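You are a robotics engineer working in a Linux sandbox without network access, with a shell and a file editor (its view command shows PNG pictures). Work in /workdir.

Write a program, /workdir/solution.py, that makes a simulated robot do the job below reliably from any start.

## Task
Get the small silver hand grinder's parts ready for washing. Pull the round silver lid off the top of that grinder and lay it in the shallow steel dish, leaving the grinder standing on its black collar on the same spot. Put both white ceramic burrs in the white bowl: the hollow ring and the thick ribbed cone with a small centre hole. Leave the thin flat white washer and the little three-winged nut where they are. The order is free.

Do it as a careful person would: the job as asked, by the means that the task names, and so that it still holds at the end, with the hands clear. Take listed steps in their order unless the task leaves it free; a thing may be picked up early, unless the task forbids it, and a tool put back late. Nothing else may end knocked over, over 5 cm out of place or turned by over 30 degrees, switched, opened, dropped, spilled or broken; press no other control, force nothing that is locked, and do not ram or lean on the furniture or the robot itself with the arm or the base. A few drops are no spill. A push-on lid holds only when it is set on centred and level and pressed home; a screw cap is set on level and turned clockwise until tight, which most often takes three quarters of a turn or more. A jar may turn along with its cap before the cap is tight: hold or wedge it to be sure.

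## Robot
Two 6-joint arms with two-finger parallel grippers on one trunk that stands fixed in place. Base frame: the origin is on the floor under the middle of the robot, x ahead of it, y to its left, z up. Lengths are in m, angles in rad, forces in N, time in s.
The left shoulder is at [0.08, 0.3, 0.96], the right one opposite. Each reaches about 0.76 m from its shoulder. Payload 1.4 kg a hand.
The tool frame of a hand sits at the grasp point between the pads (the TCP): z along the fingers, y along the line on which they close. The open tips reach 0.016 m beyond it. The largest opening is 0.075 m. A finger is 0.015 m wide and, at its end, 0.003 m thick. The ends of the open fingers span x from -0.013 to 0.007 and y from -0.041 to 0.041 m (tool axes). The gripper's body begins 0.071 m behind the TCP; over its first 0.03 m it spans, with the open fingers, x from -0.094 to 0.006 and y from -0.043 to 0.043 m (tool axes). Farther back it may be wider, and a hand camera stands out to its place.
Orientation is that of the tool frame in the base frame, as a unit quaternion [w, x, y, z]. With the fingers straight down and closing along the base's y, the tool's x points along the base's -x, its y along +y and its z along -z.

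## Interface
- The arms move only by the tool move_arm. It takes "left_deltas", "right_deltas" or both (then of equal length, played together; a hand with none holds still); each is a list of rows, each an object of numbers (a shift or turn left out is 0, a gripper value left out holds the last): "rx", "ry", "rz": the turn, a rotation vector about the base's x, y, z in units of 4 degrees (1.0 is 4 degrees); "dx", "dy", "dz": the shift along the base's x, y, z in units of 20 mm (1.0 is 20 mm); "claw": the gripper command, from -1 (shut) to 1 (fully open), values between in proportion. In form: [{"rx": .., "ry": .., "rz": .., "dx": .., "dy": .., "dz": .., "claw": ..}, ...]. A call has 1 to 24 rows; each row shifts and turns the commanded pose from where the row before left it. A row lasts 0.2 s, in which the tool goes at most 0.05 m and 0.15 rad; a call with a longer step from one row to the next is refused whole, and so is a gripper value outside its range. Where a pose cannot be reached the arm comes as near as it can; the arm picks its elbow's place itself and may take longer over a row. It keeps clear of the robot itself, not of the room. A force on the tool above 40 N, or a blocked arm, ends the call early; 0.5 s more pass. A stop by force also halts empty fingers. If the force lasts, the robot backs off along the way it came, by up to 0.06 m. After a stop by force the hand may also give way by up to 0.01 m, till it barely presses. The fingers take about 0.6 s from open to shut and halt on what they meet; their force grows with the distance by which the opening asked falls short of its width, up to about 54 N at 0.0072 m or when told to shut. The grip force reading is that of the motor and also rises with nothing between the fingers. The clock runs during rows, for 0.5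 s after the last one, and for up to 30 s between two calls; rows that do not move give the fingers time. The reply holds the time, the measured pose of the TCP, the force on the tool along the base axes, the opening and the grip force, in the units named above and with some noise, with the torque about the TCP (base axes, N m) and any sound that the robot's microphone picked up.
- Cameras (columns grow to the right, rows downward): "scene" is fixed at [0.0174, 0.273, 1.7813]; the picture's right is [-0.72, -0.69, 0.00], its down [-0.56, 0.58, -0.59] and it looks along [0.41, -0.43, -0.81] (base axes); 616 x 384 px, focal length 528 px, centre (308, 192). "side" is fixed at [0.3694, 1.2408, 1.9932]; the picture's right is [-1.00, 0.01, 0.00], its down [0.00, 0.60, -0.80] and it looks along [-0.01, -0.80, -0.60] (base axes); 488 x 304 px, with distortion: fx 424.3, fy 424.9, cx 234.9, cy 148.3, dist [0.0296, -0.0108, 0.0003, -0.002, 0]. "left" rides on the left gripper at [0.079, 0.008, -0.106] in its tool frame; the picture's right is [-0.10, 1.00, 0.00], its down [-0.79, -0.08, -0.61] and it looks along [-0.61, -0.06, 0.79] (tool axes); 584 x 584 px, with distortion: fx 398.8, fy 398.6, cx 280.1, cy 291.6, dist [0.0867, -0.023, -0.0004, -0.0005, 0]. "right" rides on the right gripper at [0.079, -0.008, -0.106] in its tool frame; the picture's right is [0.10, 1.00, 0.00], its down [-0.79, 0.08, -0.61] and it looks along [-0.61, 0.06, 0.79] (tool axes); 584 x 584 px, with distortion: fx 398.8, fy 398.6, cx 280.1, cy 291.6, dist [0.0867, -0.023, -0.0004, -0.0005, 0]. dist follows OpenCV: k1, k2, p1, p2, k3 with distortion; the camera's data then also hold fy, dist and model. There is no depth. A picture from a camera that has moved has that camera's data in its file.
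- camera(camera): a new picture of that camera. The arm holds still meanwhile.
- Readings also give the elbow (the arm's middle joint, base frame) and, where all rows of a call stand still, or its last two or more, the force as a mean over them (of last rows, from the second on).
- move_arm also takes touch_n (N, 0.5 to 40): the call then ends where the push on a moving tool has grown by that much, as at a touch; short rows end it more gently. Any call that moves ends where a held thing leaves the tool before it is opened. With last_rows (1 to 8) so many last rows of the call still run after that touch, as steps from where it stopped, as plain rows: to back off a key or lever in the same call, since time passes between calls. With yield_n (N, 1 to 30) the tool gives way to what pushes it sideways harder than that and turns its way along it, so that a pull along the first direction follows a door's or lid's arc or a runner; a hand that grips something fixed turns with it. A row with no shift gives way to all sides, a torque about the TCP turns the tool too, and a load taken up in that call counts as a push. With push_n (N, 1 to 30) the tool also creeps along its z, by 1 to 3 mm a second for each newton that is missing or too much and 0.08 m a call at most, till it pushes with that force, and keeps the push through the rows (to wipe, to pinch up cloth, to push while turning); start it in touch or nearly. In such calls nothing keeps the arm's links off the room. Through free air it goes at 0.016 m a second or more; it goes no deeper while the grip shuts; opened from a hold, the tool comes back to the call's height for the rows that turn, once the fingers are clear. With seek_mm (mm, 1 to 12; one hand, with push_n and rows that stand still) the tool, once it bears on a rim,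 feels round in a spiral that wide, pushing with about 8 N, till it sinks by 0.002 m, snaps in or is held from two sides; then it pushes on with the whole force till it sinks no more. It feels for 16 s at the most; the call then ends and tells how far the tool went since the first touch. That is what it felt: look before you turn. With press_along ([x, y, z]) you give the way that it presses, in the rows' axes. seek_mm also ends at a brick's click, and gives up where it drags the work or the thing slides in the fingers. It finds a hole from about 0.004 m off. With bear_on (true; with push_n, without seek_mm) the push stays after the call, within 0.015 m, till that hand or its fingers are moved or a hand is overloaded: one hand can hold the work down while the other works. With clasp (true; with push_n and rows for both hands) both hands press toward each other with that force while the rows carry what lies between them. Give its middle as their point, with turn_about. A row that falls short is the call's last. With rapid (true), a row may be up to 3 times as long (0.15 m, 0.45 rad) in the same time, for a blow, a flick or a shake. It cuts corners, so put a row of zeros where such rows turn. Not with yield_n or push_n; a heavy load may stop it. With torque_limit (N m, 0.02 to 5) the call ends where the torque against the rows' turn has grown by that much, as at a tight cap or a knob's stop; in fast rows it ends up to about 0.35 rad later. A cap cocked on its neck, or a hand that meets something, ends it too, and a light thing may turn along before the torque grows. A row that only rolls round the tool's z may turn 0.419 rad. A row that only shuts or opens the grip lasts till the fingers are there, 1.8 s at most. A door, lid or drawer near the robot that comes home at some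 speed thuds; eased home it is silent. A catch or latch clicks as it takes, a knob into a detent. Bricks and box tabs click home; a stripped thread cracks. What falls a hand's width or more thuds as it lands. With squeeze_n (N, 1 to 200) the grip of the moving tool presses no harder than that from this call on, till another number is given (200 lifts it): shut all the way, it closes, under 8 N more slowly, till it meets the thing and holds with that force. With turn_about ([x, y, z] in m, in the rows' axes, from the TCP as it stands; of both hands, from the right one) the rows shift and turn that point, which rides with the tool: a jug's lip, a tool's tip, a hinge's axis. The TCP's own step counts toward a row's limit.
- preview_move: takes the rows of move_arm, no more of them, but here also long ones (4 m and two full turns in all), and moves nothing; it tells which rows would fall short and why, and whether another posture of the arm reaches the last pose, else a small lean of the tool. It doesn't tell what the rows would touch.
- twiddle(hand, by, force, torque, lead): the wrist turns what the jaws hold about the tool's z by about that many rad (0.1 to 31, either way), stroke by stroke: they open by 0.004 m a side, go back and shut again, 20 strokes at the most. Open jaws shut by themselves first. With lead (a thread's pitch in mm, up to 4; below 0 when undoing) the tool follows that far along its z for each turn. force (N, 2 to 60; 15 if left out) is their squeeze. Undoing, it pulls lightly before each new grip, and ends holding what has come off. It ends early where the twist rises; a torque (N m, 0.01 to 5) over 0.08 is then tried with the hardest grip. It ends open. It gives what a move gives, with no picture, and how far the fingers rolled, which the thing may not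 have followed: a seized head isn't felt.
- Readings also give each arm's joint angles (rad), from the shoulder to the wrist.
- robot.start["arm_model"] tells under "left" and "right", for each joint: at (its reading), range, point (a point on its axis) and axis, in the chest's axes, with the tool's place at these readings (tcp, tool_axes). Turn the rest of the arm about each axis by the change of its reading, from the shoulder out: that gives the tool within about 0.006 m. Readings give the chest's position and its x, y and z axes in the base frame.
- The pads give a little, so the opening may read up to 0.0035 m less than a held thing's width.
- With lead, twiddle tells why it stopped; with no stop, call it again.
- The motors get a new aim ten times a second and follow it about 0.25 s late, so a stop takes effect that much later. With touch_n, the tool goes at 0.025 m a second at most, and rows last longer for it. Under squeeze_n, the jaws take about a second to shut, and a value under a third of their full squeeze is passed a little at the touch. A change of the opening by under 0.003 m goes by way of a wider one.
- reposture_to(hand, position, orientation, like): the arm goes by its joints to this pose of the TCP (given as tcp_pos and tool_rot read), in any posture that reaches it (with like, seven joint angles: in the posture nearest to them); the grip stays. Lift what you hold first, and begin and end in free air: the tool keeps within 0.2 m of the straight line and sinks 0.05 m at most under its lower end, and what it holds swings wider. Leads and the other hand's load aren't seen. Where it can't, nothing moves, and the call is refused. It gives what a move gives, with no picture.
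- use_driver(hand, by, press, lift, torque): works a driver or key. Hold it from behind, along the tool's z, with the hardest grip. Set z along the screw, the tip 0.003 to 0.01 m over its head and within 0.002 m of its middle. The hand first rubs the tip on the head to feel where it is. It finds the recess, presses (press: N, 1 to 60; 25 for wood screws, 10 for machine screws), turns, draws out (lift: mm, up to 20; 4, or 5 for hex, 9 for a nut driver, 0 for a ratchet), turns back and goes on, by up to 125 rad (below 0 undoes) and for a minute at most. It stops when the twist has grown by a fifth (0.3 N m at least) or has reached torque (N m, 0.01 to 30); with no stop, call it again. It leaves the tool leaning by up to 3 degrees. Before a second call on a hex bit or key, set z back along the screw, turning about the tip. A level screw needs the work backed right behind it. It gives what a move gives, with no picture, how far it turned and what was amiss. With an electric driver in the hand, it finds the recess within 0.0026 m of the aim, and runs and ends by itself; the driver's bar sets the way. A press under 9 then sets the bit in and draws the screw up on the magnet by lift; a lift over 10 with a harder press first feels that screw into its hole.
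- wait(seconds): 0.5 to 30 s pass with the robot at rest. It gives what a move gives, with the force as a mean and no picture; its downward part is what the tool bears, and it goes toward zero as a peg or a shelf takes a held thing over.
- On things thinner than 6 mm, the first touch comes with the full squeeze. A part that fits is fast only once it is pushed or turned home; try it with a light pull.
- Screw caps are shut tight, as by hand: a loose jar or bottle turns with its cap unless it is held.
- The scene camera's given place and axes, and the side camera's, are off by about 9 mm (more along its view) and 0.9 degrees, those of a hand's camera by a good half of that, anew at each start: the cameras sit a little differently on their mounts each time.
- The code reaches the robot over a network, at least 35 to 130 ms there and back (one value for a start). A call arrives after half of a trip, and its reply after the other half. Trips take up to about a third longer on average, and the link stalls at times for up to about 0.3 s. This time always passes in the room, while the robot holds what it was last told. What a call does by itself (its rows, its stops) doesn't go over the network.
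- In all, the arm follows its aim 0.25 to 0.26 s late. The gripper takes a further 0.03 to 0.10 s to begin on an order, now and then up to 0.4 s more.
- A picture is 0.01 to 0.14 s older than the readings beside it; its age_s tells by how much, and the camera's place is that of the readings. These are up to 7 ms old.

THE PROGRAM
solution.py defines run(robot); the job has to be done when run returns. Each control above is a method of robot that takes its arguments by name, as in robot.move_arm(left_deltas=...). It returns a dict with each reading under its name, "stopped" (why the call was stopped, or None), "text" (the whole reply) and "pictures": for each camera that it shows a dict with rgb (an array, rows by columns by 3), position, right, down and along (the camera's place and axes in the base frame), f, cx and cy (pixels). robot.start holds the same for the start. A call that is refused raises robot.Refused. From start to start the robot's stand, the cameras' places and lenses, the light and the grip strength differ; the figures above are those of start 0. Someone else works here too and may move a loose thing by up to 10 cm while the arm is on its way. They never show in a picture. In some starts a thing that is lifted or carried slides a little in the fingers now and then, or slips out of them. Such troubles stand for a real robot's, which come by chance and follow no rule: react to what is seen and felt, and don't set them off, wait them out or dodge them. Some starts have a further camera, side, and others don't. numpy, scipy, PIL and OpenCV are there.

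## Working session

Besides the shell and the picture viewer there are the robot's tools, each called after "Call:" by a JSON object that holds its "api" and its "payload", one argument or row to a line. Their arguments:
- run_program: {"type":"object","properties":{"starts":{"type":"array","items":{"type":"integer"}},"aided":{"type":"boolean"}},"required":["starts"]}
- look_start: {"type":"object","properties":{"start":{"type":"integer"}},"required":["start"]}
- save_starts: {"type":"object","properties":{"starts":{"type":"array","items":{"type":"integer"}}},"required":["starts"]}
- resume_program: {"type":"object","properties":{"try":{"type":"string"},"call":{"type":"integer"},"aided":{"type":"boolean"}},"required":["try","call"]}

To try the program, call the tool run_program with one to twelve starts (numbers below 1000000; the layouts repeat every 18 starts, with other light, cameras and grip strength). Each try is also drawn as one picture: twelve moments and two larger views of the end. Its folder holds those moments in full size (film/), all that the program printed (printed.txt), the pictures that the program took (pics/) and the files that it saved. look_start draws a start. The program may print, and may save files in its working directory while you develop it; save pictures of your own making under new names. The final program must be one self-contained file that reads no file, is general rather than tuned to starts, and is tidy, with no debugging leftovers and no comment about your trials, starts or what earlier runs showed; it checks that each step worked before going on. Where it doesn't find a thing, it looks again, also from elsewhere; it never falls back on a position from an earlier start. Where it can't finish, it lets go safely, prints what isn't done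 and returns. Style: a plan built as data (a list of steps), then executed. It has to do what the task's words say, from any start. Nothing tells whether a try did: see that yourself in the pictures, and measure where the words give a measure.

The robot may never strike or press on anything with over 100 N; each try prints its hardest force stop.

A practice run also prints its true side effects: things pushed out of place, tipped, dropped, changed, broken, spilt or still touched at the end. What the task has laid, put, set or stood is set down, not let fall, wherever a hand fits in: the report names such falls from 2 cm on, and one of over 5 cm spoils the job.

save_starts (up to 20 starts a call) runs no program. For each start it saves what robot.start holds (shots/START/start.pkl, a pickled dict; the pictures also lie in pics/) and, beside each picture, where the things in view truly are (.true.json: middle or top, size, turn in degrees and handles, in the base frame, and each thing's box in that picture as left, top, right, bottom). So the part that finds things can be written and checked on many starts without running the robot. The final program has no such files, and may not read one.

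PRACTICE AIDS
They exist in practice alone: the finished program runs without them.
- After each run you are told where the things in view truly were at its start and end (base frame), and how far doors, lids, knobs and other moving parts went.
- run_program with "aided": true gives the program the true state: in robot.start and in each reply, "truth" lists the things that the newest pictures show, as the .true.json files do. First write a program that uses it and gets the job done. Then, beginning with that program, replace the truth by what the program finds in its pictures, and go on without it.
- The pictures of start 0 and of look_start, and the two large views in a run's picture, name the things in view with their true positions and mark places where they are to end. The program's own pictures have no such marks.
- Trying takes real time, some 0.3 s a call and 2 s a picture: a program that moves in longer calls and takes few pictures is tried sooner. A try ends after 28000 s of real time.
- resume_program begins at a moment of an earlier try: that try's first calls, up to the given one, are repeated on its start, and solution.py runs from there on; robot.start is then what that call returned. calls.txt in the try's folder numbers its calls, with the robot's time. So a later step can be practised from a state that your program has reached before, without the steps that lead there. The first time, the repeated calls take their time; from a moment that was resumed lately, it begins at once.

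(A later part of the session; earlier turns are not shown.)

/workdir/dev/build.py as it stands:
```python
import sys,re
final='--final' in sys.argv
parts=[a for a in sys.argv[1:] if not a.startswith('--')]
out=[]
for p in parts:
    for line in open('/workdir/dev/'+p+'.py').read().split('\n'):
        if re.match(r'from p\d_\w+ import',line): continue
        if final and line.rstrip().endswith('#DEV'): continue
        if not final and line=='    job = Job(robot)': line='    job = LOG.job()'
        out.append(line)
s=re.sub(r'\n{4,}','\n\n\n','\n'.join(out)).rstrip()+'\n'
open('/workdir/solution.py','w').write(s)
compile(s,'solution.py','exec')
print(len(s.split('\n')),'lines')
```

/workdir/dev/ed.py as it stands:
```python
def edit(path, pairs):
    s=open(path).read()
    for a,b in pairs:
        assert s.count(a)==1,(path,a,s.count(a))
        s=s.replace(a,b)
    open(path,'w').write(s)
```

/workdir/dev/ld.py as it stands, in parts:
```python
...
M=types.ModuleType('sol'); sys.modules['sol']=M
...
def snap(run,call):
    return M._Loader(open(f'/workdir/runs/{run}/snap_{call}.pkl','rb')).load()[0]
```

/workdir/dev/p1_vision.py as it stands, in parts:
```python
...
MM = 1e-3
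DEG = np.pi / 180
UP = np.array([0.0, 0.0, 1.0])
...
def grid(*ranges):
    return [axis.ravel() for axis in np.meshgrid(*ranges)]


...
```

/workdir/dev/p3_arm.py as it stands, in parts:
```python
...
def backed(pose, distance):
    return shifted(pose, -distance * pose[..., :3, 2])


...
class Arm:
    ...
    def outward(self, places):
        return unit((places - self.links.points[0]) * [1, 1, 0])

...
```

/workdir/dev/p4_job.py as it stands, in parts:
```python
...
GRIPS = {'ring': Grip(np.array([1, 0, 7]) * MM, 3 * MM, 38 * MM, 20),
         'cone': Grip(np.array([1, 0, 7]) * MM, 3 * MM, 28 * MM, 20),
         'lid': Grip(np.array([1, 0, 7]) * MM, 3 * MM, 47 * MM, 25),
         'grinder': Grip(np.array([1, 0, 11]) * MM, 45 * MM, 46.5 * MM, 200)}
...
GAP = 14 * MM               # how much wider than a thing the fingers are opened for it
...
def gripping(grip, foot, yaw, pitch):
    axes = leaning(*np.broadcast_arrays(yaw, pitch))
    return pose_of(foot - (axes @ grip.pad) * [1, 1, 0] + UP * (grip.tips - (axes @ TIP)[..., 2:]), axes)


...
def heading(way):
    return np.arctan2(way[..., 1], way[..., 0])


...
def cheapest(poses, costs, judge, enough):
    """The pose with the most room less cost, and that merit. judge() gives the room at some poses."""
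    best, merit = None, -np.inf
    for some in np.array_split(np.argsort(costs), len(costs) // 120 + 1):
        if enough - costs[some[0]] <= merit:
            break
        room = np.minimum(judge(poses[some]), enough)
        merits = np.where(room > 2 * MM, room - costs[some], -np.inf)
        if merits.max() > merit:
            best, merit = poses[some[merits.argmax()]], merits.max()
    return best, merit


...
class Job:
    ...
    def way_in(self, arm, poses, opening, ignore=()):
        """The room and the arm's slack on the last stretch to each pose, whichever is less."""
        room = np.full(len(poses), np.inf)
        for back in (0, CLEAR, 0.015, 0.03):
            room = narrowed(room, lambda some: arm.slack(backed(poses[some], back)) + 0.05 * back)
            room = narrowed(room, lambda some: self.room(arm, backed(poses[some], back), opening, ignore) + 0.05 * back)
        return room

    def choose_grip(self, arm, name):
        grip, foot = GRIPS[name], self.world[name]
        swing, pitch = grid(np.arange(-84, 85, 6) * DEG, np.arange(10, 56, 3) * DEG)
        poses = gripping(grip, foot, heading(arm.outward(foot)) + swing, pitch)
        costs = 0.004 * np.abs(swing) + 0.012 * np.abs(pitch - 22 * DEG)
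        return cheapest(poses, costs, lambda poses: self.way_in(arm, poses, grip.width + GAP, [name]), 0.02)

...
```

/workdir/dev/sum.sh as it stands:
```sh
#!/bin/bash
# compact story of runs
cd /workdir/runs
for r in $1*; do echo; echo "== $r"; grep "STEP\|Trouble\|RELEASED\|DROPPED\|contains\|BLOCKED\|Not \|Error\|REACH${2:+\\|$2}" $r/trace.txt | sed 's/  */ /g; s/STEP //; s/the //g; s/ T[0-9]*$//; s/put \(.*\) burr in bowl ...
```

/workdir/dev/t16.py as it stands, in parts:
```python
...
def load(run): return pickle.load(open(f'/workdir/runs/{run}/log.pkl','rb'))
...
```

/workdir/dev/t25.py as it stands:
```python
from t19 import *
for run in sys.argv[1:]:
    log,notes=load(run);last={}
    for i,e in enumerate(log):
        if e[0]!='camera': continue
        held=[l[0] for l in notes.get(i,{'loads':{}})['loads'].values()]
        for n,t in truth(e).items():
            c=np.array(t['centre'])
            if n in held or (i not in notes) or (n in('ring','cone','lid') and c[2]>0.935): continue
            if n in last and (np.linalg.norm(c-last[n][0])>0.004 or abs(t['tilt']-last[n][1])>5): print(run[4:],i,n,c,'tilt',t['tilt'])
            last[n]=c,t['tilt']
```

```bash
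cd /workdir/dev; sed -n 286,484p p4_job.py
```

```text
        return np.vstack(both_fingers(FINGER_CLOUD, opening) + [self.palms[arm]])

    def room(self, arm, poses, opening, ignore=()):
        """For each pose, the least distance from the hand and its load to the table, the things and the other hand."""
        world, other = self.world, self.arms[arm is self.left]
        points = self.hand_cloud(arm, opening)
        bonus = np.zeros(len(points))
        if arm in self.loads:
            load = self.load_cloud(arm)
            points, bonus = np.vstack([points, load]), np.r_[bonus, np.full(len(load), 4 * MM)]
        points = placed(points, poses)
        room = np.inf if 'table' in ignore else 0.7 * (placed(self.palms[arm], poses)[..., 2].min(1) - TABLE)
        held = {name: self.held_pose(each)[:3, 3] for each, (name, _) in self.loads.items()}
        for name in world.known - set(ignore) - set(self.loads.get(arm, ())[:1]):
            foot = held.get(name, world[name])
            if name in self.inside:
                foot = world[self.inside[name]] + UP * world.shapes[self.inside[name]].wall
            room = np.minimum(room, (world.shapes[name].distance(points - foot) + bonus).min(1))
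        if other.name not in ignore:
            tree = cKDTree(placed(self.hand_cloud(other, other.opening), other.pose))
            room = np.minimum(room, tree.query(points, distance_upper_bound=BERTH)[0].min(1))
        return room

    def way_in(self, arm, poses, opening, ignore=()):
        """The room and the arm's slack on the last stretch to each pose, whichever is less."""
        room = np.full(len(poses), np.inf)
        for back in (0, CLEAR, 0.015, 0.03):
            room = narrowed(room, lambda some: arm.slack(backed(poses[some], back)) + 0.05 * back)
            room = narrowed(room, lambda some: self.room(arm, backed(poses[some], back), opening, ignore) + 0.05 * back)
        return room

    def choose_grip(self, arm, name):
        grip, foot = GRIPS[name], self.world[name]
        swing, pitch = grid(np.arange(-84, 85, 6) * DEG, np.arange(10, 56, 3) * DEG)
        poses = gripping(grip, foot, heading(arm.outward(foot)) + swing, pitch)
        costs = 0.004 * np.abs(swing) + 0.012 * np.abs(pitch - 22 * DEG)
        return cheapest(poses, costs, lambda poses: self.way_in(arm, poses, grip.width + GAP, [name]), 0.02)

    def choose_release(self, arm, floor):
        """A pose from which the load is let go, as level and as close over a spot as the hand can bring it."""
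        swing, pitch, ahead, rise = grid(np.arange(-45, 46, 15) * DEG, np.arange(10, 61, 4) * DEG,
                                         np.arange(0, 13, 4) * MM, np.arange(2, 33, 3) * MM)
        yaw = heading(arm.outward(floor)) + swing
        axes = leaning(yaw, pitch)
        load = self.load_cloud(arm) @ np.swapaxes(axes, 1, 2)
        place = floor - load.mean(1) * [1, 1, 0] + np.c_[ahead * np.cos(yaw), ahead * np.sin(yaw), rise - load[..., 2].min(1)]
        tilt = np.arccos(np.clip(axes[:, 2] @ self.loads[arm][1][:3, 2], -1, 1))
        costs = 0.002 * np.abs(swing) + 0.006 * tilt + 0.1 * ahead + 0.25 * rise
        return cheapest(pose_of(place, axes), costs, lambda poses: self.way_in(arm, poses, loosened(arm.opening)), 0.007)

    def inland(self, spots):
        """How far spots lie inside the part of the table that has been seen."""
        edges = ConvexHull(np.vstack(self.wood)).equations
        return -(spots[:, :2] @ edges[:, :2].T + edges[:, 2]).max(1)

    def choose_hold(self):
        """A grip on the grinder, and the way from there to a place where the other hand can come from the opposite side
        and still has a free lane to the dish."""
        left, right, grip = self.left, self.right, GRIPS['grinder']
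        steps = np.stack(grid(np.arange(-22, 5), np.arange(-12, 13), np.arange(-22, 5)), 1)
        spots, yaws = self.world['grinder'] + steps * [0.01, 0.01, 0], steps[:, 2] * 5 * DEG
        holds, first = gripping(grip, spots, yaws, HOLD_PITCH), np.flatnonzero(~steps[:, :2].any(1))
        inland = np.where(steps[:, :2].any(1), self.inland(spots) - 0.025, np.inf)
        slack = narrowed(np.where(inland > 0, np.inf, 0), lambda some: 0.5 * left.slack(holds[some]))
        self.loads[left] = 'grinder', np.linalg.inv(holds[0]) @ pose_of(spots[0], np.eye(3))
        room = narrowed(np.where(slack > 0, np.inf, 0), lambda some: self.room(left, holds[some], grip.width, ['right', 'table']))
        del self.loads[left]
        tolls, source = toll(slack) + toll(room) + 0.3 * toll(inland), len(steps)
        a, b = cKDTree(steps).query_pairs(1.8, output_type='ndarray').T
        entries = tolls[first] + toll(self.way_in(left, holds[first], WIDEST, ['grinder', 'right', 'table']))
        prices = np.r_[np.linalg.norm(steps[a] - steps[b], axis=1) * np.maximum(tolls[a], tolls[b]),
                       15 * entries + 8 * np.abs(yaws[first] - heading(left.pose[:3, 2]))]
        graph = coo_matrix((prices, (np.r_[a, first], np.r_[b, np.full(len(first), source)])), (source + 1,) * 2)
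        costs, before = dijkstra(graph, False, source, True)
        last, apart, pitch = grid(np.flatnonzero(costs[:-1] < np.inf), np.array([180, 175, 170]) * DEG, np.array([45, 55]) * DEG)
        pulls = gripping(PULL_GRIP, spots[last] + UP * SKIM, yaws[last] + apart, pitch)
        reach = np.where(yaws[last] < -60 * DEG, np.inf, 0)
        for tried in (backed(pulls, CLEAR), shifted(pulls, UP * 0.06)):
            reach = narrowed(reach, lambda some: right.slack(tried[some]))
        lane = self.world['dish'] - np.outer(np.linspace(0, 0.16, 17), right.outward(self.world['dish']))
        blocking = cKDTree(lane).query(spots[last])[0] < 0.085
        costs = costs[last] + 10 * tolls[last] + 30 * toll(reach) + 50 * (np.pi - apart) + 10 * pitch + 100 * blocking
        if not np.isfinite(costs).any():
            return None
        best = costs.argmin()
        way = [last[best]]
        while before[way[0]] != source:
            way.insert(0, before[way[0]])
        self.way, self.pull = pose_of(spots[way], turn(np.outer(yaws[way], UP))), (yaws[last[best]] + apart[best], pitch[best])
        print('  pull plan', round(costs[best]), np.round(spots[way[-1]], 3), 'yaws', round(yaws[way[0]] / DEG), round(yaws[way[-1]] / DEG), np.array(self.pull) / DEG, 'reach', round(reach[best], 3), 'slack', np.round(2e3 * slack[way][[0, -1]]), round(2e3 * slack[way].min()), 'room', np.round(1e3 * room[way][[0, -1]]), round(1e3 * room[way].min()), 'inland', round(inland[way[-1]] + 0.025, 3), len(way))  #DEV
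        return holds[way[0]]

    # Moving

    @staticmethod
    def within_reach(arm, pose):
        poses = shifted(pose, np.outer(np.arange(0, -0.25, -0.005), arm.outward(pose[:3, 3])))
        return poses[np.minimum(arm.slack(poses), 0.008).argmax()]

    def lookout(self, arm, goal):
        """A pose behind a goal from which to look at it, raised until the hand can safely arrive there."""
        for rise in np.arange(0, 0.05, 0.005):
            pose = self.within_reach(arm, shifted(backed(goal, HOVER), UP * rise))
            if self.room(arm, pose[None], arm.opening)[0] > 0.9 * BERTH:
                break
        return pose

    def rest(self, arm):
        side = 1 if arm is self.left else -1
        return pose_of([0.36, 0.23 * side, 1.12], leaning(-30 * DEG * side, 28 * DEG))

    def travel(self, arm, goal):
        """Goes to a pose, over the things if they are in the way."""
        start, options = arm.pose, []
        for rise in np.arange(0, 0.2, 0.02):
            top = min(start[2, 3], goal[2, 3]) + rise
            corners = [self.within_reach(arm, shifted(pose, UP * (top - pose[2, 3]))) for pose in (start, goal) if top > pose[2, 3]]
            way = track([start, *corners, goal], 0.012)
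            room, count = self.room(arm, way, arm.opening), np.arange(len(way))
            wanted = np.minimum(np.minimum(min(room[0], 0.02) + 0.002 * count, room[-1] + 0.002 * count[::-1]), BERTH)
            slack = arm.slack(way)
            lack = np.max(wanted - room) if slack.min() > min(slack[0], 0) - 3 * MM else np.inf
            options.append((max(lack, 2 * MM), rise, room[2:].min(initial=room[-1]) - min(room[0] - 2 * MM, 0), corners))
            if lack <= 2 * MM:
                break
        lack, rise, least, corners = min(options)
        print('   travel', arm.name, round(lack, 3), rise, round(least, 3))  #DEV
        if lack > 0.012 or least <= 0:
            raise NoWay(f'there is no free way for the {arm.name} arm')
        arm.move(*corners, goal, stride=0.02 if arm in self.loads else 0.03)

    def close_in(self, arm, pose, back):
        """Goes slowly to a pose that is so far back from a goal, and enters the last stretch along the fingers."""
        if not back:
            return arm.move(pose, stride=0.004)
        entry = backed(pose, CLEAR - back)
        if np.linalg.norm(difference(arm.pose, entry)[:2]) > 0.05:
            self.travel(arm, entry)
        arm.move(entry, pose, stride=0.008)

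    @staticmethod
    def settle(arm, goal, play, push=0.03):
        """Creeps to a goal against the joints' friction, and gives up where an aim so far beyond it does not help."""
        easy = arm.lead - arm.drag
        for _ in range(10):
            if misfit(arm.pose, goal, play) < 1 and min(play) < 2 * MM:
                arm.wait(0.7)
            if misfit(arm.pose, goal, play) < 1:
                break
            if np.linalg.norm((arm.lead - easy)[:3]) > push:
                print('  BLOCKED')  #DEV
                arm.nudge(easy - arm.lead)
                break
            miss = difference(arm.pose, goal)
            arm.nudge(miss * min(0.8, 0.004 / np.linalg.norm(miss[:3])))
        print('  settle', _, np.round(difference(arm.pose, goal)[:3] @ turn(UP * heading(goal[:3, 2])) * -1e3, 1))  #DEV
        return misfit(arm.pose, goal, play) < 2

    def approach(self, arm, name, choose, opening, play):
        """Brings the hand to a pose at a thing, looking on the way and choosing anew where the thing has moved."""
        goal = None
        for _ in range(5):
            goal, spot = choose() if goal is None else goal, self.world[name].copy()
            if goal is None:
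                raise NoWay(f'the {arm.name} hand cannot get at the {name}')
            print('  goal', name, np.round(goal[:3, 3], 3), 'yaw', round(heading(goal[:3, 2]) / DEG), 'pitch', round(np.arccos(-goal[2, 2]) / DEG))  #DEV
            self.travel(arm, self.lookout(arm, goal))
            if opening and abs(arm.opening - opening) > 3 * MM:
                arm.claw(opening)
            seen = self.look(arm, name)
            if name not in seen:
                self.travel(arm, self.rest(arm))
                if not self.seek(name):
                    raise Trouble(f'the {name} is not to be seen')
                goal = None
                continue
            first, goal, spot = goal, choose(), self.world[name].copy()
            if goal is None or np.linalg.norm(difference(first, goal) * np.repeat([1, 0.1], 3)) > 0.025:
                continue
            for back in (NEAR, 0):
                there = backed(shifted(goal, self.world[name] - spot), back)
                self.close_in(arm, there, back)
                if not self.settle(arm, there, np.maximum(play, 0.15 * back), 0.017 if arm in self.loads and not back else 0.03):
                    break
                if not back:
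                    return
                seen = self.look(arm, name)
                if np.linalg.norm(self.world[name] - spot) > 0.012 or (opening and name not in seen):
                    break
            self.withdraw(arm, HOVER - back)
            goal = None
        raise Trouble(f'the {arm.name} hand does not come to rest at the {name}')

    def reach_lid(self, grip, opening):
        """Brings the right hand to a grip on the lid of the held grinder, by what its camera shows. Gives the lid's pose."""
        arm, play = self.right, np.array([1.5, 2, 0.8]) * MM
        seat = pose_of(placed(UP[None] * LID_FOOT, self.held_pose(self.left))[0], np.eye(3))
        print('   pull room', round(self.room(arm, (seat @ grip)[None], opening, ['grinder'])[0] * 1e3, 1))  #DEV
        if self.room(arm, (seat @ grip)[None], opening, ['grinder'])[0] <= 0:
```

```bash
cd /workdir/dev; cat t64.py; cat ld.py; cat p3_arm.py
```

```text
from ld import *
import numpy as np, time
from itertools import product
job=snap('042_start62',76); W=job.world; MM,DEG=M.MM,M.DEG
name='cone'; dx=float(sys.argv[1]); opts=sys.argv[2]
base={'grinder':(0.63,-0.07),'cone':(0.64,0.05),'ring':(0.60,0.13),'bowl':(0.53,0.03),'dish':(0.56,-0.19),'cup':(0.515,-0.296),'washer':(0.775,0.008)}
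for k,v in base.items(): W.x[W.slots[k]]=(v[0]+dx,v[1],0.9)
for a in job.arms: a.error=np.zeros(6)
if 'g' in opts: W.known.discard('grinder')
def choose(arm):
    g=M.GRIPS[name]; foot=W[name]
    if 'h' in opts: g=g._replace(tips=7*MM)
    swing,pitch=M.grid(np.arange(-120,121,4)*DEG,np.arange(0,62,2)*DEG)
    poses=M.gripping(g,foot,M.heading(arm.outward(foot))+swing,pitch)
    if 'r' in opts:
        rolls=M.pose_of(0,M.turn(np.outer([0,-20,20],[0,0,DEG])))
        poses=(poses[:,None]@rolls).reshape(-1,4,4); poses=M.shifted(poses,np.tile([[0,0,0],[0,0,.003],[0,0,.003]],(len(swing),1)))
    room=job.way_in(arm,poses,g.width+(8*MM if 'n' in opts else M.GAP),[name])
    k=room.argmax(); return room[k],arm.name[0],round(M.heading(poses[k][:3,2])/DEG),round(np.arccos(-poses[k][2,2])/DEG)
p0=W[name].copy(); t=time.time()
for ix in range(5,-4,-1):
    row=''
    for iy in range(1,-5,-1):
        p=p0+[ix*.02,iy*.02,0]
        gap=min(np.linalg.norm(p-W[k])-M.SHAPES[k].radius-M.SHAPES[name].radius-(0.015 if k!='bowl' else 0) for k in base if k!=name and k not in job.inside)
        if np.hypot(ix,iy)>5.1 or gap<0.002: row+=' '*10; continue
        W.x[W.slots[name]]=p
        m=max(choose(a) for a in job.arms)
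        row+='%3d%s%+03d/%2d'%(m[0]*1e3,*m[1:]) if m[0]>0 else '    --    '
    print('%.2f'%p[0],row,flush=True)
import sys,types,pickle
src=open('/workdir/solution.py').read()
M=types.ModuleType('sol'); sys.modules['sol']=M
exec(compile(src,'solution.py','exec'),M.__dict__)
class Dummy:
    def __getattr__(self,k): return lambda *a,**k: None
M.LOG=Dummy(); M.print=lambda *a,**k: None
def snap(run,call):
    return M._Loader(open(f'/workdir/runs/{run}/snap_{call}.pkl','rb')).load()[0]
from p2_world import *  #DEV


# Poses are 4 x 4 matrices, and most functions take a stack of them as well.
def pose_of(place, axes):
    pose = np.zeros(np.broadcast_shapes(np.shape(place)[:-1], np.shape(axes)[:-2]) + (4, 4))
    pose[..., :3, :3], pose[..., :3, 3], pose[..., 3, 3] = axes, place, 1
    return pose


def placed(points, pose):
    return points @ np.swapaxes(pose[..., :3, :3], -1, -2) + pose[..., None, :3, 3]


def shifted(pose, shift):
    return pose_of(pose[..., :3, 3] + shift, pose[..., :3, :3])


def backed(pose, distance):
    return shifted(pose, -distance * pose[..., :3, 2])


def leaning(yaw, pitch):
    """Tool axes with the pads closing level and the fingers leaning forward from straight down by pitch."""
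    return turn(np.multiply.outer(yaw, UP)) @ turn(np.multiply.outer(pitch, [0, -1, 0])) @ np.diag([-1.0, 1, -1])


def difference(first, second):
    """The shift and the turn that lead from one pose to another."""
    return np.concatenate([second[..., :3, 3] - first[..., :3, 3],
                           angle(second[..., :3, :3] @ np.swapaxes(first[..., :3, :3], -1, -2))], -1)


def moved(pose, change):
    return pose_of(pose[..., :3, 3] + change[..., :3], turn(change[..., 3:]) @ pose[..., :3, :3])


def track(poses, stride):
    """Poses along the straight lines through the given ones, no more than a stride apart."""
    stack = [poses[0][None]]
    for first, second in zip(poses, poses[1:]):
        change = difference(first, second)
        count = int(max(np.linalg.norm(change[:3]), 0.25 * np.linalg.norm(change[3:])) / stride) + 1
        stack.append(moved(first, np.outer(np.arange(1, count + 1) / count, change)))
    return np.concatenate(stack)


class Trouble(Exception):
    """A step did not work."""


class NoWay(Trouble):
    """No move was found for it."""


class Linkage:
    """The kinematics of one arm."""

    def __init__(self, model, chest, chest_axes):
        self.used = [low < high for low, high in model['range']]
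        self.rest, self.range = np.array(model['at'])[self.used], np.array(model['range'])[self.used]
        self.points = chest + np.array(model['point'])[self.used] @ chest_axes
        self.ways = unit(np.array(model['axis'])[self.used] @ chest_axes)
        self.tool = pose_of(chest + np.array(model['tcp']) @ chest_axes, turn(angle((np.array(model['tool_axes']) @ chest_axes).T)))

    def limits(self, elbow, margin):
        low, high = (self.range + [margin, -margin]).T
        return np.r_[low[:2], elbow, low[3:]], high

    def forward(self, joints):
        """The tool's poses, and how they change with each joint."""
        frame, points, ways = np.eye(4), [], []
        for point, way, change in zip(self.points, self.ways, (joints - self.rest).T):
            axes = turn(np.multiply.outer(change, way))
            frame = frame @ pose_of(point - axes @ point, axes)
            points.append(frame[..., :3, :3] @ point + frame[..., :3, 3])
            ways.append(frame[..., :3, :3] @ way)
        frame, ways = frame @ self.tool, np.array(ways)
        return frame, np.moveaxis(np.concatenate([cross(ways, frame[..., :3, 3] - points), ways], -1), 0, -1)

    def inverse(self, poses, joints):
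        """Joint angles for a stack of poses, and by how much they miss."""
        weight, joints = np.repeat([1, 0.2], 3), np.tile(joints, (len(poses), 1))
        for _ in range(12):
            here, slopes = self.forward(joints)
            miss, slopes = difference(here, poses) * weight, np.swapaxes(slopes, 1, 2) * weight
            step = np.linalg.solve(slopes @ np.swapaxes(slopes, 1, 2) + 5e-5 * np.eye(6), slopes @ miss[..., None])[..., 0]
            step /= np.maximum(np.abs(step).max(1, keepdims=True) / 0.5, 1)
            joints = np.clip(joints + step, *self.limits(0.3, -0.2))
        return joints, np.linalg.norm(miss, axis=1)


class Arm:
    """One arm. Its poses are true ones: the readings corrected by what the cameras have shown."""

    FRICTION = np.array([3, 10, 10, 6, 3, 3]) * 1e-3    # how far a moving joint trails its aim
    SLANT = np.array([0, 0.6, 1.2, 0.9, np.pi / 2, 0])  # a working posture, to start the search for others from

    def __init__(self, robot, name, hear):
        self.robot, self.name, self.hear, start = robot, name, hear, robot.start
        self.links = Linkage(start['arm_model'][name], np.array(start['chest position']), np.array(start['chest axes']))
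        self.note(start)
        self.aim, self.error, self.trend = self.read, np.zeros(6), np.zeros(6)
        self.eye = Eye(name, start['pictures'][name], self.read[:3, 3], self.read[:3, :3])

    def note(self, reply):
        w, x, y, z = reply[self.name + '_tool_rot']
        self.read = pose_of(reply[self.name + '_tcp_pos'], Rotation.from_quat([x, y, z, w]).as_matrix())
        self.joints = np.array(reply[self.name + '_joint angles'])[self.links.used]
        self.opening = reply[self.name + '_gripper_width']
        self.reply = reply  #DEV
        self.force = np.array(reply[self.name + '_wrist_force'])  #DEV

    @property
    def pose(self):
        return moved(self.read, self.error)

    @property
    def lead(self):
        """How far the aim lies beyond the hand, which is how hard the soft joints pull."""
        return difference(self.read, self.aim)

    @property
    def drag(self):
        """The part of the lead that the joints' friction takes up."""
        return self.links.forward(self.joints)[1] @ (self.trend * self.FRICTION)

    def outward(self, places):
        return unit((places - self.links.points[0]) * [1, 1, 0])

    def slack(self, poses):
        """Roughly how far the hand could still go from each pose before a joint ends or the elbow is too straight."""
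        joints, miss = self.links.inverse(moved(poses, -self.error), self.SLANT)
        low, high = self.links.limits(0.45, 0)
        return 0.07 * np.minimum(joints - low, high - joints).min(1) - miss

    def photo(self):
        picture = self.robot.camera(camera=self.name)['pictures'][self.name]
        self.read = pose_of(*self.eye.reading(View(picture)))
        return picture

    def wait(self, seconds):
        self.hear(self.robot.wait(seconds=seconds))

    def send(self, rows, change, **options):
        """Plays rows that change the aim by so much. A stop puts the aim at the hand, and the end of its reach holds it back."""
        lead, reply = self.lead, self.robot.move_arm(**{self.name + '_deltas': rows}, **options)
        if 'reach' in reply['text']: print('  REACH', [l for l in reply['text'].split('\n') if 'reach' in l])  #DEV
        self.note(reply)
        self.aim = moved(self.read, lead) if 'out of reach' in reply['text'] else moved(self.aim, change)
        if reply['stopped']:
            self.aim, self.trend = self.read, np.zeros(6)
        self.hear(reply)
        if reply['stopped']:
            raise Trouble(f'the {self.name} arm was stopped ({reply["stopped"]})')

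    def move(self, *poses, stride=0.03):
        """Goes through poses in straight lines. Each joint is aimed past its goal by what holds it back."""
        way = track([self.read] + [moved(pose, -self.error) for pose in poses], stride)
        joints = self.links.inverse(way, self.joints)[0]
        slopes, trends = self.links.forward(joints)[1], [self.trend]
        for change in np.diff(joints, axis=0):
            trends.append(np.clip(trends[-1] + change / (0.3 * self.FRICTION), -1, 1))
        leads = (slopes @ (np.array(trends) * self.FRICTION)[..., None])[..., 0]
        aims = track([self.aim, *moved(way, self.lead + leads - leads[0])[1:]], 0.035)
        self.trend = trends[-1]
        self.steer(aims)
        self.last = difference(poses[-1], self.pose) * np.repeat([1e3, 1 / DEG], 3)  #DEV
        LOG.moved(self)  #DEV

    def nudge(self, change):
        """Shifts the aim alone, whether the hand follows or not."""
        self.trend = np.clip(self.trend + np.linalg.solve(self.links.forward(self.joints)[1], change) / self.FRICTION, -1, 1)
        self.steer(track([self.aim, moved(self.aim, change)], 0.004))

    def steer(self, aims):
        aims = np.concatenate([aims, aims[-1:]])
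        steps = difference(aims[:-1], aims[1:]) / np.repeat([0.02, 4 * DEG], 3)
        rows = [dict(zip(('dx', 'dy', 'dz', 'rx', 'ry', 'rz'), step)) for step in steps.tolist()]
        for first in range(0, len(rows), 24):
            self.send(rows[first:first + 24], difference(aims[first], aims[:first + 25][-1]))

    def claw(self, opening, **options):
        self.send([{'claw': float(np.clip(2 * opening / WIDEST - 1, -1, 1))}], np.zeros(6), **options)
```

```bash
cd /workdir/dev; cat ed.py; cat > e80.py <<'E'
from ed import edit
edit('p4_job.py',[("""        grip, foot = GRIPS[name], self.world[name]
        swing, pitch = grid(np.arange(-84, 85, 6) * DEG, np.arange(10, 56, 3) * DEG)
        poses = gripping(grip, foot, heading(arm.outward(foot)) + swing, pitch)
        costs = 0.004 * np.abs(swing) + 0.012 * np.abs(pitch - 22 * DEG)
        return cheapest(poses, costs, lambda poses: self.way_in(arm, poses, grip.width + GAP, [name]), 0.02)
""","""        \"\"\"A grip on a thing, and its merit. In a tight spot the search is finer and wider, and the grip may be higher.\"\"\"
        grip, foot = GRIPS[name], self.world[name]
        for widest, step, rises in ((84, 3, [0]), (120, 2, [0, 4 * MM])):
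            swing, pitch, rise = grid(np.arange(-widest, widest + 1, 2 * step) * DEG, np.arange(10, 58, step) * DEG, rises)
            poses = gripping(grip, foot + np.outer(rise, UP), heading(arm.outward(foot)) + swing, pitch)
            costs = 0.004 * np.abs(swing) + 0.012 * np.abs(pitch - 22 * DEG) + 0.5 * rise
            pose, merit = cheapest(poses, costs, lambda poses: self.way_in(arm, poses, grip.width + GAP, [name]), 0.02)
            if merit > 2 * MM:
                break
        return pose, merit
"""),
("np.where(room > 2 * MM, room - costs[some], -np.inf)","np.where(room > MM, room - costs[some], -np.inf)")])
E
python3 e80.py; python3 build.py p1_vision p2_world p3_arm p4_job logger; cat > t65.py <<'E'
from ld import *
import numpy as np, time
job=snap('042_start62',76); W=job.world; MM,DEG=M.MM,M.DEG
name='cone'
for a in job.arms:
    t=time.time(); p,m=job.choose_grip(a,name)
    print(a.name,round(time.time()-t,1),m, None if p is None else (np.round(p[:3,3],4),round(M.heading(p[:3,2])/DEG),round(np.arccos(-p[2,2])/DEG),job.way_in(a,p[None],M.GRIPS[name].width+M.GAP,[name])))
print({k:np.round(W[k],4) for k in W.known})
dx=float(sys.argv[1])
base={'grinder':(0.63,-0.07),'cone':(0.64,0.05),'ring':(0.60,0.13),'bowl':(0.53,0.03),'dish':(0.56,-0.19),'cup':(0.515,-0.296),'washer':(0.775,0.008)}
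for dx in (-0.1,-0.05,0):
  for k,v in base.items(): W.x[W.slots[k]]=(v[0]+dx,v[1],0.9)
  for a in job.arms:
    t=time.time(); p,m=job.choose_grip(a,name)
    print(dx,a.name,round(time.time()-t,1),round(m,4), None if p is None else (np.round(p[:3,3],4),round(M.heading(p[:3,2])/DEG),round(np.arccos(-p[2,2])/DEG),job.way_in(a,p[None],M.GRIPS[name].width+M.GAP,[name])))
E
python3 t65.py 0
```

```text
def edit(path, pairs):
    s=open(path).read()
    for a,b in pairs:
        assert s.count(a)==1,(path,a,s.count(a))
        s=s.replace(a,b)
    open(path,'w').write(s)
1692 lines
left 1.0 -0.003328416497448486 (array([0.5701, 0.0006, 0.9202]), -38, 40, array([0.001]))
right 1.1 -0.0036076691777675793 (array([ 0.5697, -0.002 ,  0.9205]), 6, 36, array([0.001]))
{'dish': array([ 0.5091, -0.1897,  0.8999]), 'cup': array([ 0.4628, -0.2944,  0.8999]), 'washer': array([0.7249, 0.0112, 0.9002]), 'ring': array([0.48  , 0.0295, 0.9126]), 'bowl': array([0.4791, 0.0304, 0.9   ]), 'cone': array([ 0.573 , -0.0017,  0.9004]), 'grinder': array([ 0.5786, -0.0694,  0.8996])}
-0.1 left 0.4 0.0147 (array([0.5378, 0.0509, 0.9204]), -22, 28, array([0.0164]))
-0.1 right 0.3 0.0052 (array([0.5377, 0.0479, 0.9202]), 42, 34, array([0.0082]))
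-0.05 left 0.4 0.0091 (array([0.5883, 0.054 , 0.9191]), -67, 46, array([0.0171]))
-0.05 right 1.1 -0.0011 (array([0.5865, 0.0477, 0.9194]), 33, 44, array([0.0036]))
0 left 1.2 0.0006 (array([0.6373, 0.0539, 0.9186]), -55, 50, array([0.0087]))
0 right 0.4 -inf None
```

```bash
cd /workdir/dev; cat > t66.py <<'E'
from ld import *
import numpy as np, time
job=snap('042_start62',76); W=job.world; MM,DEG=M.MM,M.DEG
name='cone'; g=M.GRIPS[name]; foot=W[name]
for arm in job.arms:
  for rise in (0,2,4,6,8):
   for gap in (14,9):
    swing,pitch=M.grid(np.arange(-120,121,4)*DEG,np.arange(0,62,2)*DEG)
    poses=M.gripping(g,foot+M.UP*rise*MM,M.heading(arm.outward(foot))+swing,pitch)
    room=job.way_in(arm,poses,g.width+gap*MM,[name])
    k=room.argmax(); p=poses[k]
    each={n:round(1e3*min(job.room(arm,M.backed(p[None],b),g.width+gap*MM,[o for o in list(W.known)+['table','left','right'] if o!=n])[0] for b in (0,.015,.03,.045)),1) for n in ('bowl','grinder')}
    print(arm.name,rise,gap,round(room[k]*1e3,1),round(M.heading(p[:3,2])/DEG),round(np.arccos(-p[2,2])/DEG),each)
print({k:(s.height,s.radius) for k,s in W.shapes.items()})
E
python3 t66.py
```

```text
left 0 14 1.0 -46 38 {'bowl': np.float64(1.0), 'grinder': np.float64(3.0)}
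left 0 9 1.0 -46 38 {'bowl': np.float64(1.0), 'grinder': np.float64(3.0)}
left 2 14 1.0 -42 38 {'bowl': np.float64(2.0), 'grinder': np.float64(1.0)}
left 2 9 1.4 -42 38 {'bowl': np.float64(2.0), 'grinder': np.float64(1.4)}
left 4 14 2.8 -42 38 {'bowl': np.float64(2.8), 'grinder': np.float64(2.8)}
left 4 9 2.8 -42 38 {'bowl': np.float64(2.8), 'grinder': np.float64(3.2)}
left 6 14 4.0 -42 38 {'bowl': np.float64(4.4), 'grinder': np.float64(4.0)}
left 6 9 4.0 -42 38 {'bowl': np.float64(4.4), 'grinder': np.float64(4.0)}
left 8 14 4.2 -42 40 {'bowl': np.float64(4.2), 'grinder': np.float64(7.2)}
left 8 9 4.2 -46 38 {'bowl': np.float64(4.2), 'grinder': np.float64(7.0)}
right 0 14 1.0 2 36 {'bowl': np.float64(4.4), 'grinder': np.float64(1.0)}
right 0 9 2.8 2 38 {'bowl': np.float64(2.2), 'grinder': np.float64(2.8)}
right 2 14 1.0 2 36 {'bowl': np.float64(5.4), 'grinder': np.float64(1.0)}
right 2 9 3.0 2 38 {'bowl': np.float64(3.6), 'grinder': np.float64(3.0)}
right 4 14 1.0 6 36 {'bowl': np.float64(4.4), 'grinder': np.float64(1.0)}
right 4 9 3.0 2 38 {'bowl': np.float64(4.4), 'grinder': np.float64(3.0)}
right 6 14 1.0 6 36 {'bowl': np.float64(5.6), 'grinder': np.float64(1.0)}
right 6 9 3.0 2 38 {'bowl': np.float64(5.6), 'grinder': np.float64(3.0)}
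right 8 14 1.0 6 36 {'bowl': np.float64(6.6), 'grinder': np.float64(1.0)}
right 8 9 3.0 6 36 {'bowl': np.float64(7.2), 'grinder': np.float64(3.0)}
{'bowl': (np.float64(0.0583), np.float64(0.048100000000000004)), 'grinder': (np.float64(0.1063), np.float64(0.0233)), 'dish': (np.float64(0.0224), np.float64(0.05)), 'cup': (np.float64(0.052000000000000005), np.float64(0.0233)), 'ring': (np.float64(0.0145), np.float64(0.019)), 'cone': (np.float64(0.016), np.float64(0.014)), 'washer': (np.float64(0.003), np.float64(0.0115)), 'lid': (np.float64(0.0134), np.float64(0.0235))}
```

```bash
cd /workdir/dev; grep -n "'cone'" p1_vision.py p2_world.py | cut -c1-260; grep -h "grasp cone" /workdir/runs/04[12]_*/printed.txt | awk '{print $3}' | sort | uniq -c | tr '\n' ' '; python3 - <<'E'
from ed import edit
edit('p4_job.py',[("np.where(room > MM, room - costs[some], -np.inf)","np.where(room > 2 * MM, room - costs[some], -np.inf)"),(" + 0.5 * rise\n"," + 0.4 * rise\n")])
E
python3 build.py p1_vision p2_world p3_arm p4_job logger; python3 t65.py | head -2; echo "042_start62 76" > resume.txt; ls /workdir/*.txt /workdir/dev/*.txt; grep -n "resume.txt\|drop.txt" logger.py; sed -n 70,80p /workdir/runs/042_start62/calls.txt
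```

```text
p1_vision.py:149:    'cone': Shape([(8, 0), (10.5, 7.5), (14, 14.5), (14, 16)], [(14.1, 15.5), (3, 14.9)], [], (8, 15.5), (10, 7), 1.0, white=True),
p1_vision.py:155:    'cone': [Shape(*FLIPPED_CONE, rough=1, white=True), Shape(*FLIPPED_CONE, rough=1, white=True, tilt=110, middle=10.5),
p1_vision.py:161:MARKS = {'ring': Mark(16.8, (12.5, 21), 0.3, 0.08), 'cone': Mark(5.7, (0, 1), 1, 0.3), 'lid': Mark(10, (0, 2), 1, 0.4)}
1692 lines
left 0.7 -0.0029887900717935276 (array([0.5704, 0.0007, 0.9243]), -42, 38, array([0.0028]))
right 0.8 -inf None
/workdir/dev/args.txt
/workdir/dev/drop.txt
/workdir/dev/o1.txt
/workdir/dev/o2.txt
/workdir/dev/resume.txt
/workdir/dev/t1.txt
39:        # drop.txt: lines of "thing, which long move with it, share of that move"
86:        self.drops = [l.split() for l in open('/workdir/dev/drop.txt').read().split('\n') if l.strip()]
94:        run, call = open('/workdir/dev/resume.txt').read().split()
70 137.4 s move_arm
71 137.6 s camera
72 141.4 s move_arm
73 143.6 s wait
74 146.4 s move_arm
75 147.4 s move_arm
76 147.4 s camera
77 151.7 s wait
78 161.7 s move_arm
79 161.7 s camera
80 174.0 s move_armTraceback (most recent call last):
  File "/workdir/dev/t65.py", line 9, in <module>
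    dx=float(sys.argv[1])
             ~~~~~~~~^^^
IndexError: list index out of range
ls: cannot access '/workdir/*.txt': No such file or directory
```

Call:
{"api": "resume_program", "payload": {
  "try": "042_start62",
  "call": 76,
  "aided": true
}}

```text
start 62: the program ran to its end; ended at 341 s after 122 calls; force stops 0; side effects: none; picture: runs/043_start62/film.png
truly, at the start (base frame, m): small coffee grinder middle [0.58, -0.07, 0.961], turned 90.0 degrees; small grinder cone burr middle [0.59, 0.05, 0.908], turned 90.0 degrees; white cupping bowl middle [0.48, 0.03, 0.929], turned 90.0 degrees; small grinder ring burr middle [0.55, 0.13, 0.907], turned 90.0 degrees; small grinder catch cup middle [0.465, -0.296, 0.926], turned 90.0 degrees; steel parts dish middle [0.51, -0.19, 0.912], turned 90.0 degrees; small grinder lid middle [0.58, -0.07, 1.0], turned 90.0 degrees; coffee press middle [0.49, 0.63, 0.986], turned 110.0 degrees; dark roast jar lid middle [0.45, -0.64, 0.996], turned 90.0 degrees; plunger middle [0.499, 0.605, 1.023], turned 110.0 degrees
truly, at the end (base frame, m): small coffee grinder middle [0.581, -0.069, 0.961], turned 90.0 degrees; small grinder cone burr middle [0.47, 0.037, 0.915], turned 104.0 degrees; white cupping bowl middle [0.471, 0.037, 0.929], turned 91.0 degrees; small grinder ring burr middle [0.47, 0.038, 0.914], turned -145.0 degrees; small grinder catch cup middle [0.465, -0.296, 0.926], turned 90.0 degrees; small grinder lid middle [0.511, -0.19, 0.913], turned -60.0 degrees; steel parts dish middle [0.51, -0.19, 0.912], turned 90.0 degrees; plunger middle [0.499, 0.605, 1.023], turned 110.0 degrees; dark roast jar lid middle [0.45, -0.64, 0.996], turned 90.0 degrees; coffee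 press middle [0.49, 0.63, 0.986], turned 110.0 degrees
truly, parts that move: small grinder crank knob turns from 0 (shut) to 360 (open) degrees: -0 at the start, -0 to -0 on the way, -0 at the end; small grinder shaft turns from 0 (shut) to 360 (open) degrees: -0 at the start, -0.4 to -0 on the way, -0.4 at the end; tall grinder crank knob turns from 0 (shut) to 360 (open) degrees: 0 at the start, 0 to 0 on the way, 0 at the end
```

```bash
cd /workdir/dev; : > resume.txt; head -40 /workdir/runs/043_start62/printed.txt | cut -c1-220; python3 t25.py 043_start62 2>&1 | head -20 | cut -c1-200
```

```text
start62 88 bowl [0.471 0.037 0.929] tilt 0
start62 88 ring [0.47  0.038 0.914] tilt 180
start62 95 cone [0.47  0.037 0.915] tilt 0
```

View /workdir/runs/043_start62/film.png

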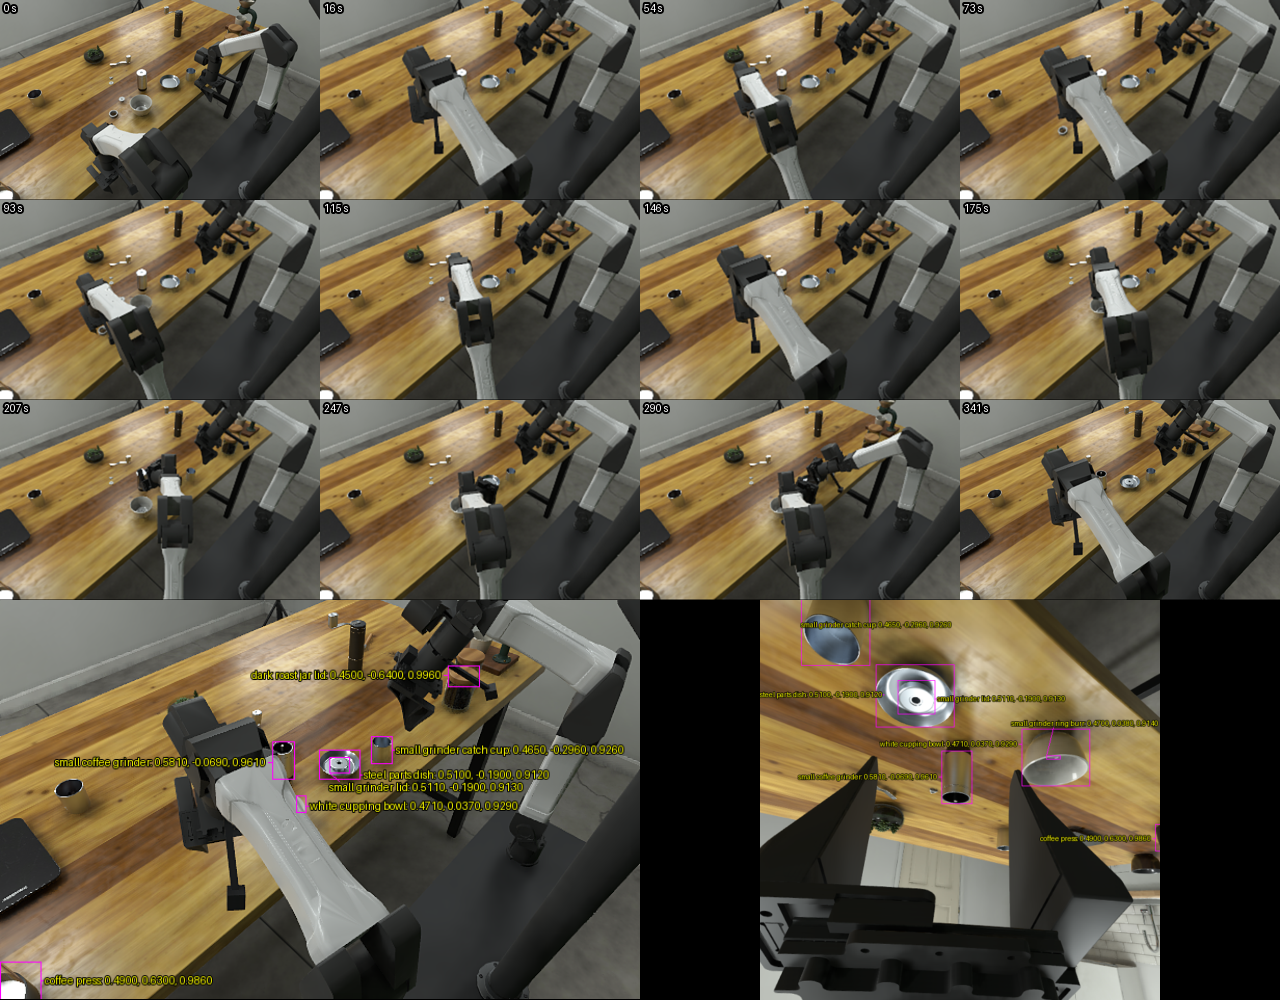

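```bash
cd /workdir/dev; ls /workdir/runs/043_start62 | head -20; cat s2.sh; f=$(ls /workdir/runs/043_start62/*.txt); wc -l $f; sed -n 76,97p /workdir/runs/043_start62/calls.txt | tr '\n' ';'
```

```text
calls.txt
film
film.png
log.pkl
notes.pkl
pics
printed.txt
snap_105.pkl
snap_157.pkl
snap_166.pkl
snap_186.pkl
snap_76.pkl
snap_95.pkl
solution.py
trace.txt
#!/bin/bash
cd /workdir/dev
./sum.sh $1 "$2" 62 | sed 's/ *[0-9]* find things|//; s/[0-9]* contains [a-z]*| *//g; s/bring grinder back/back/; s/stand grinder on its spot/stand/; s/lay lid in dish/lay/; s/hold grinder/hold/g; s/pull lid off/pull/g' | tr '\n' ' ' | sed 's/== /\n/g'; echo
cd ../runs; for r in $1*; do grep " look " $r/trace.txt | grep -o "\(^ *[0-9]* look .\)\|\(cup\|bowl\|dish\|grin\) [0-9./*]* ([-0-9 ]*)" | awk -v r=$r '{gsub(/[()]/,"")} $2=="look"{c=$1;next} {if ($3*$3+$4*$4>400) s=s" "c":"$1" "$2"("$3","$4")"} END{if(s) print r, substr(s,1,150)}'; done
  198 /workdir/runs/043_start62/calls.txt
    0 /workdir/runs/043_start62/printed.txt
  137 /workdir/runs/043_start62/trace.txt
  335 total
76 147.4 s camera;77 152.4 s move_arm;78 155.0 s move_arm;79 155.1 s camera;80 160.5 s move_arm;81 160.6 s camera;82 164.6 s move_arm;83 165.8 s wait;84 167.9 s move_arm;85 169.1 s move_arm;86 171.3 s move_arm;87 174.9 s move_arm;88 175.0 s camera;89 179.8 s move_arm;90 179.9 s camera;91 183.0 s move_arm;92 184.0 s move_arm;93 186.4 s move_arm;94 187.8 s move_arm;95 188.1 s camera;96 196.9 s move_arm;97 197.9 s move_arm;
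```

```bash
cd /workdir/dev; head -32 /workdir/runs/043_start62/trace.txt | cut -c1-200; python3 - <<'E'
import pickle,numpy as np
L=pickle.load(open('/workdir/runs/043_start62/log.pkl','rb'))
print(type(L), len(L))
x=L[0] if isinstance(L,list) else L
print(type(x), x.keys() if hasattr(x,'keys') else [type(y) for y in x])
E
cat t25.py
```

```text
 76 STEP put the cone burr in the bowl T147
 76   goal cone [0.57  0.001 0.924] yaw -42 pitch 38
 76    travel left 0.002 0.0 0.04
 77    move l 1.8 -1.2 -3.1 0.1 0.5 0.2 F [ 7.9 -3.3  2.3] w 0.0749
 79 look l -3.8 -3.1 5.8 -0.3 -2.9 -0.6 | wash 0.87/0 (1 2) dish 0.80/2 (-1 0) grin 0.75/1 (-1 1) cone 0.60/2 (-1 2) bowl 0.35/1 (-1 1) t4
 80    move l -0.7 0.6 1.8 -0.2 -0.1 0.1 F [-6.1  3.9 -0.7] w 0.0423
 80   settle 0 [-0.9 -0.1  1.8]
 81 look l -3.3 -2.6 5.4 -0.5 -2.5 -0.5 | wash 0.81/1 (-2 2) cone 0.61/2 (-1 1) grin 0.45/11 (-2 1) t6
 82    move l -1.4 -0.9 0.8 -0.1 -0.0 -0.3 F [-6.8  4.1 -0.9] w 0.0423
 83   settle 0 [-0.3 -1.7  0.9]
 84   grasp cone 0.0266
 85    move l -1.2 0.6 -4.4 0.4 0.6 0.0 F [ 4.6 -1.7  2.4] w 0.0266
 86    move l -4.0 0.8 -13.6 0.8 0.9 0.0 F [-5.   2.2 -5.1] w 0.0266
 86   goal bowl [0.483 0.028 0.945] yaw -33 pitch 38
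 86    travel left 0.002 0.02 0.013
 87    move l 2.6 0.2 8.4 -0.5 -0.4 -0.3 F [0.5 0.8 0. ] w 0.0266
 88    slid cone 0.75 -1.2
 88 look l -2.0 -6.3 5.6 -0.7 -2.5 -0.6 | dish 0.74/0 (-1 -0) wash 0.71/1 (-3 1) grin 0.70/1 (-2 0) bowl 0.78/0* (-2 -0) t9
 89    move l 0.6 -0.7 3.1 -0.2 -0.2 -0.0 F [-3.   3.1 -1.1] w 0.0266
 89   settle 0 [ 0.9 -0.3  3.1]
 90    slid cone 0.67 -0.0
 90 look l -2.4 -5.1 6.0 -0.6 -2.4 -0.9 | bowl 0.82/0 (-2 1) dish 0.71/4 (-1 -0) wash 0.65/1 (-6 2) grin 0.36/0 (-2 1) t11
 91    move l 0.5 -1.2 3.6 -0.4 -0.6 -0.4 F [-3.1  2.3 -0.6] w 0.0266
 91   settle 0 [ 1.1 -0.7  3.6]
 93    move l 0.7 0.7 -2.8 -0.1 -0.2 0.2 F [ 3.8 -2.6  0.8] w 0.0455
 93    travel left 0.002 0.0 0.03
 94    move l -0.6 0.0 7.1 -0.1 -0.7 -0.1 F [-2.7  1.7 -0.2] w 0.0455
 95 look l -1.8 -5.8 3.4 -0.7 -2.5 -0.7 | dish 0.76/0 (-1 -0) wash 0.74/2 (-1 2) grin 0.71/1 (-2 1) bowl 0.69/1 (-2 0) t12
 95    contains cone
 95    mark 1.21
 95 STEP hold the grinder T188
 95   pull plan 82 [ 0.408 -0.079  0.9  ] yaws -5 -85 [85. 55.] reach 0.029 slack [48. 53.] 48 room [32. 15.] 15 inland 0.043 24
<class 'list'> 199
<class 'tuple'> [<class 'str'>, <class 'dict'>, <class 'dict'>]
from t19 import *
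for run in sys.argv[1:]:
    log,notes=load(run);last={}
    for i,e in enumerate(log):
        if e[0]!='camera': continue
        held=[l[0] for l in notes.get(i,{'loads':{}})['loads'].values()]
        for n,t in truth(e).items():
            c=np.array(t['centre'])
            if n in held or (i not in notes) or (n in('ring','cone','lid') and c[2]>0.935): continue
            if n in last and (np.linalg.norm(c-last[n][0])>0.004 or abs(t['tilt']-last[n][1])>5): print(run[4:],i,n,c,'tilt',t['tilt'])
            last[n]=c,t['tilt']
```

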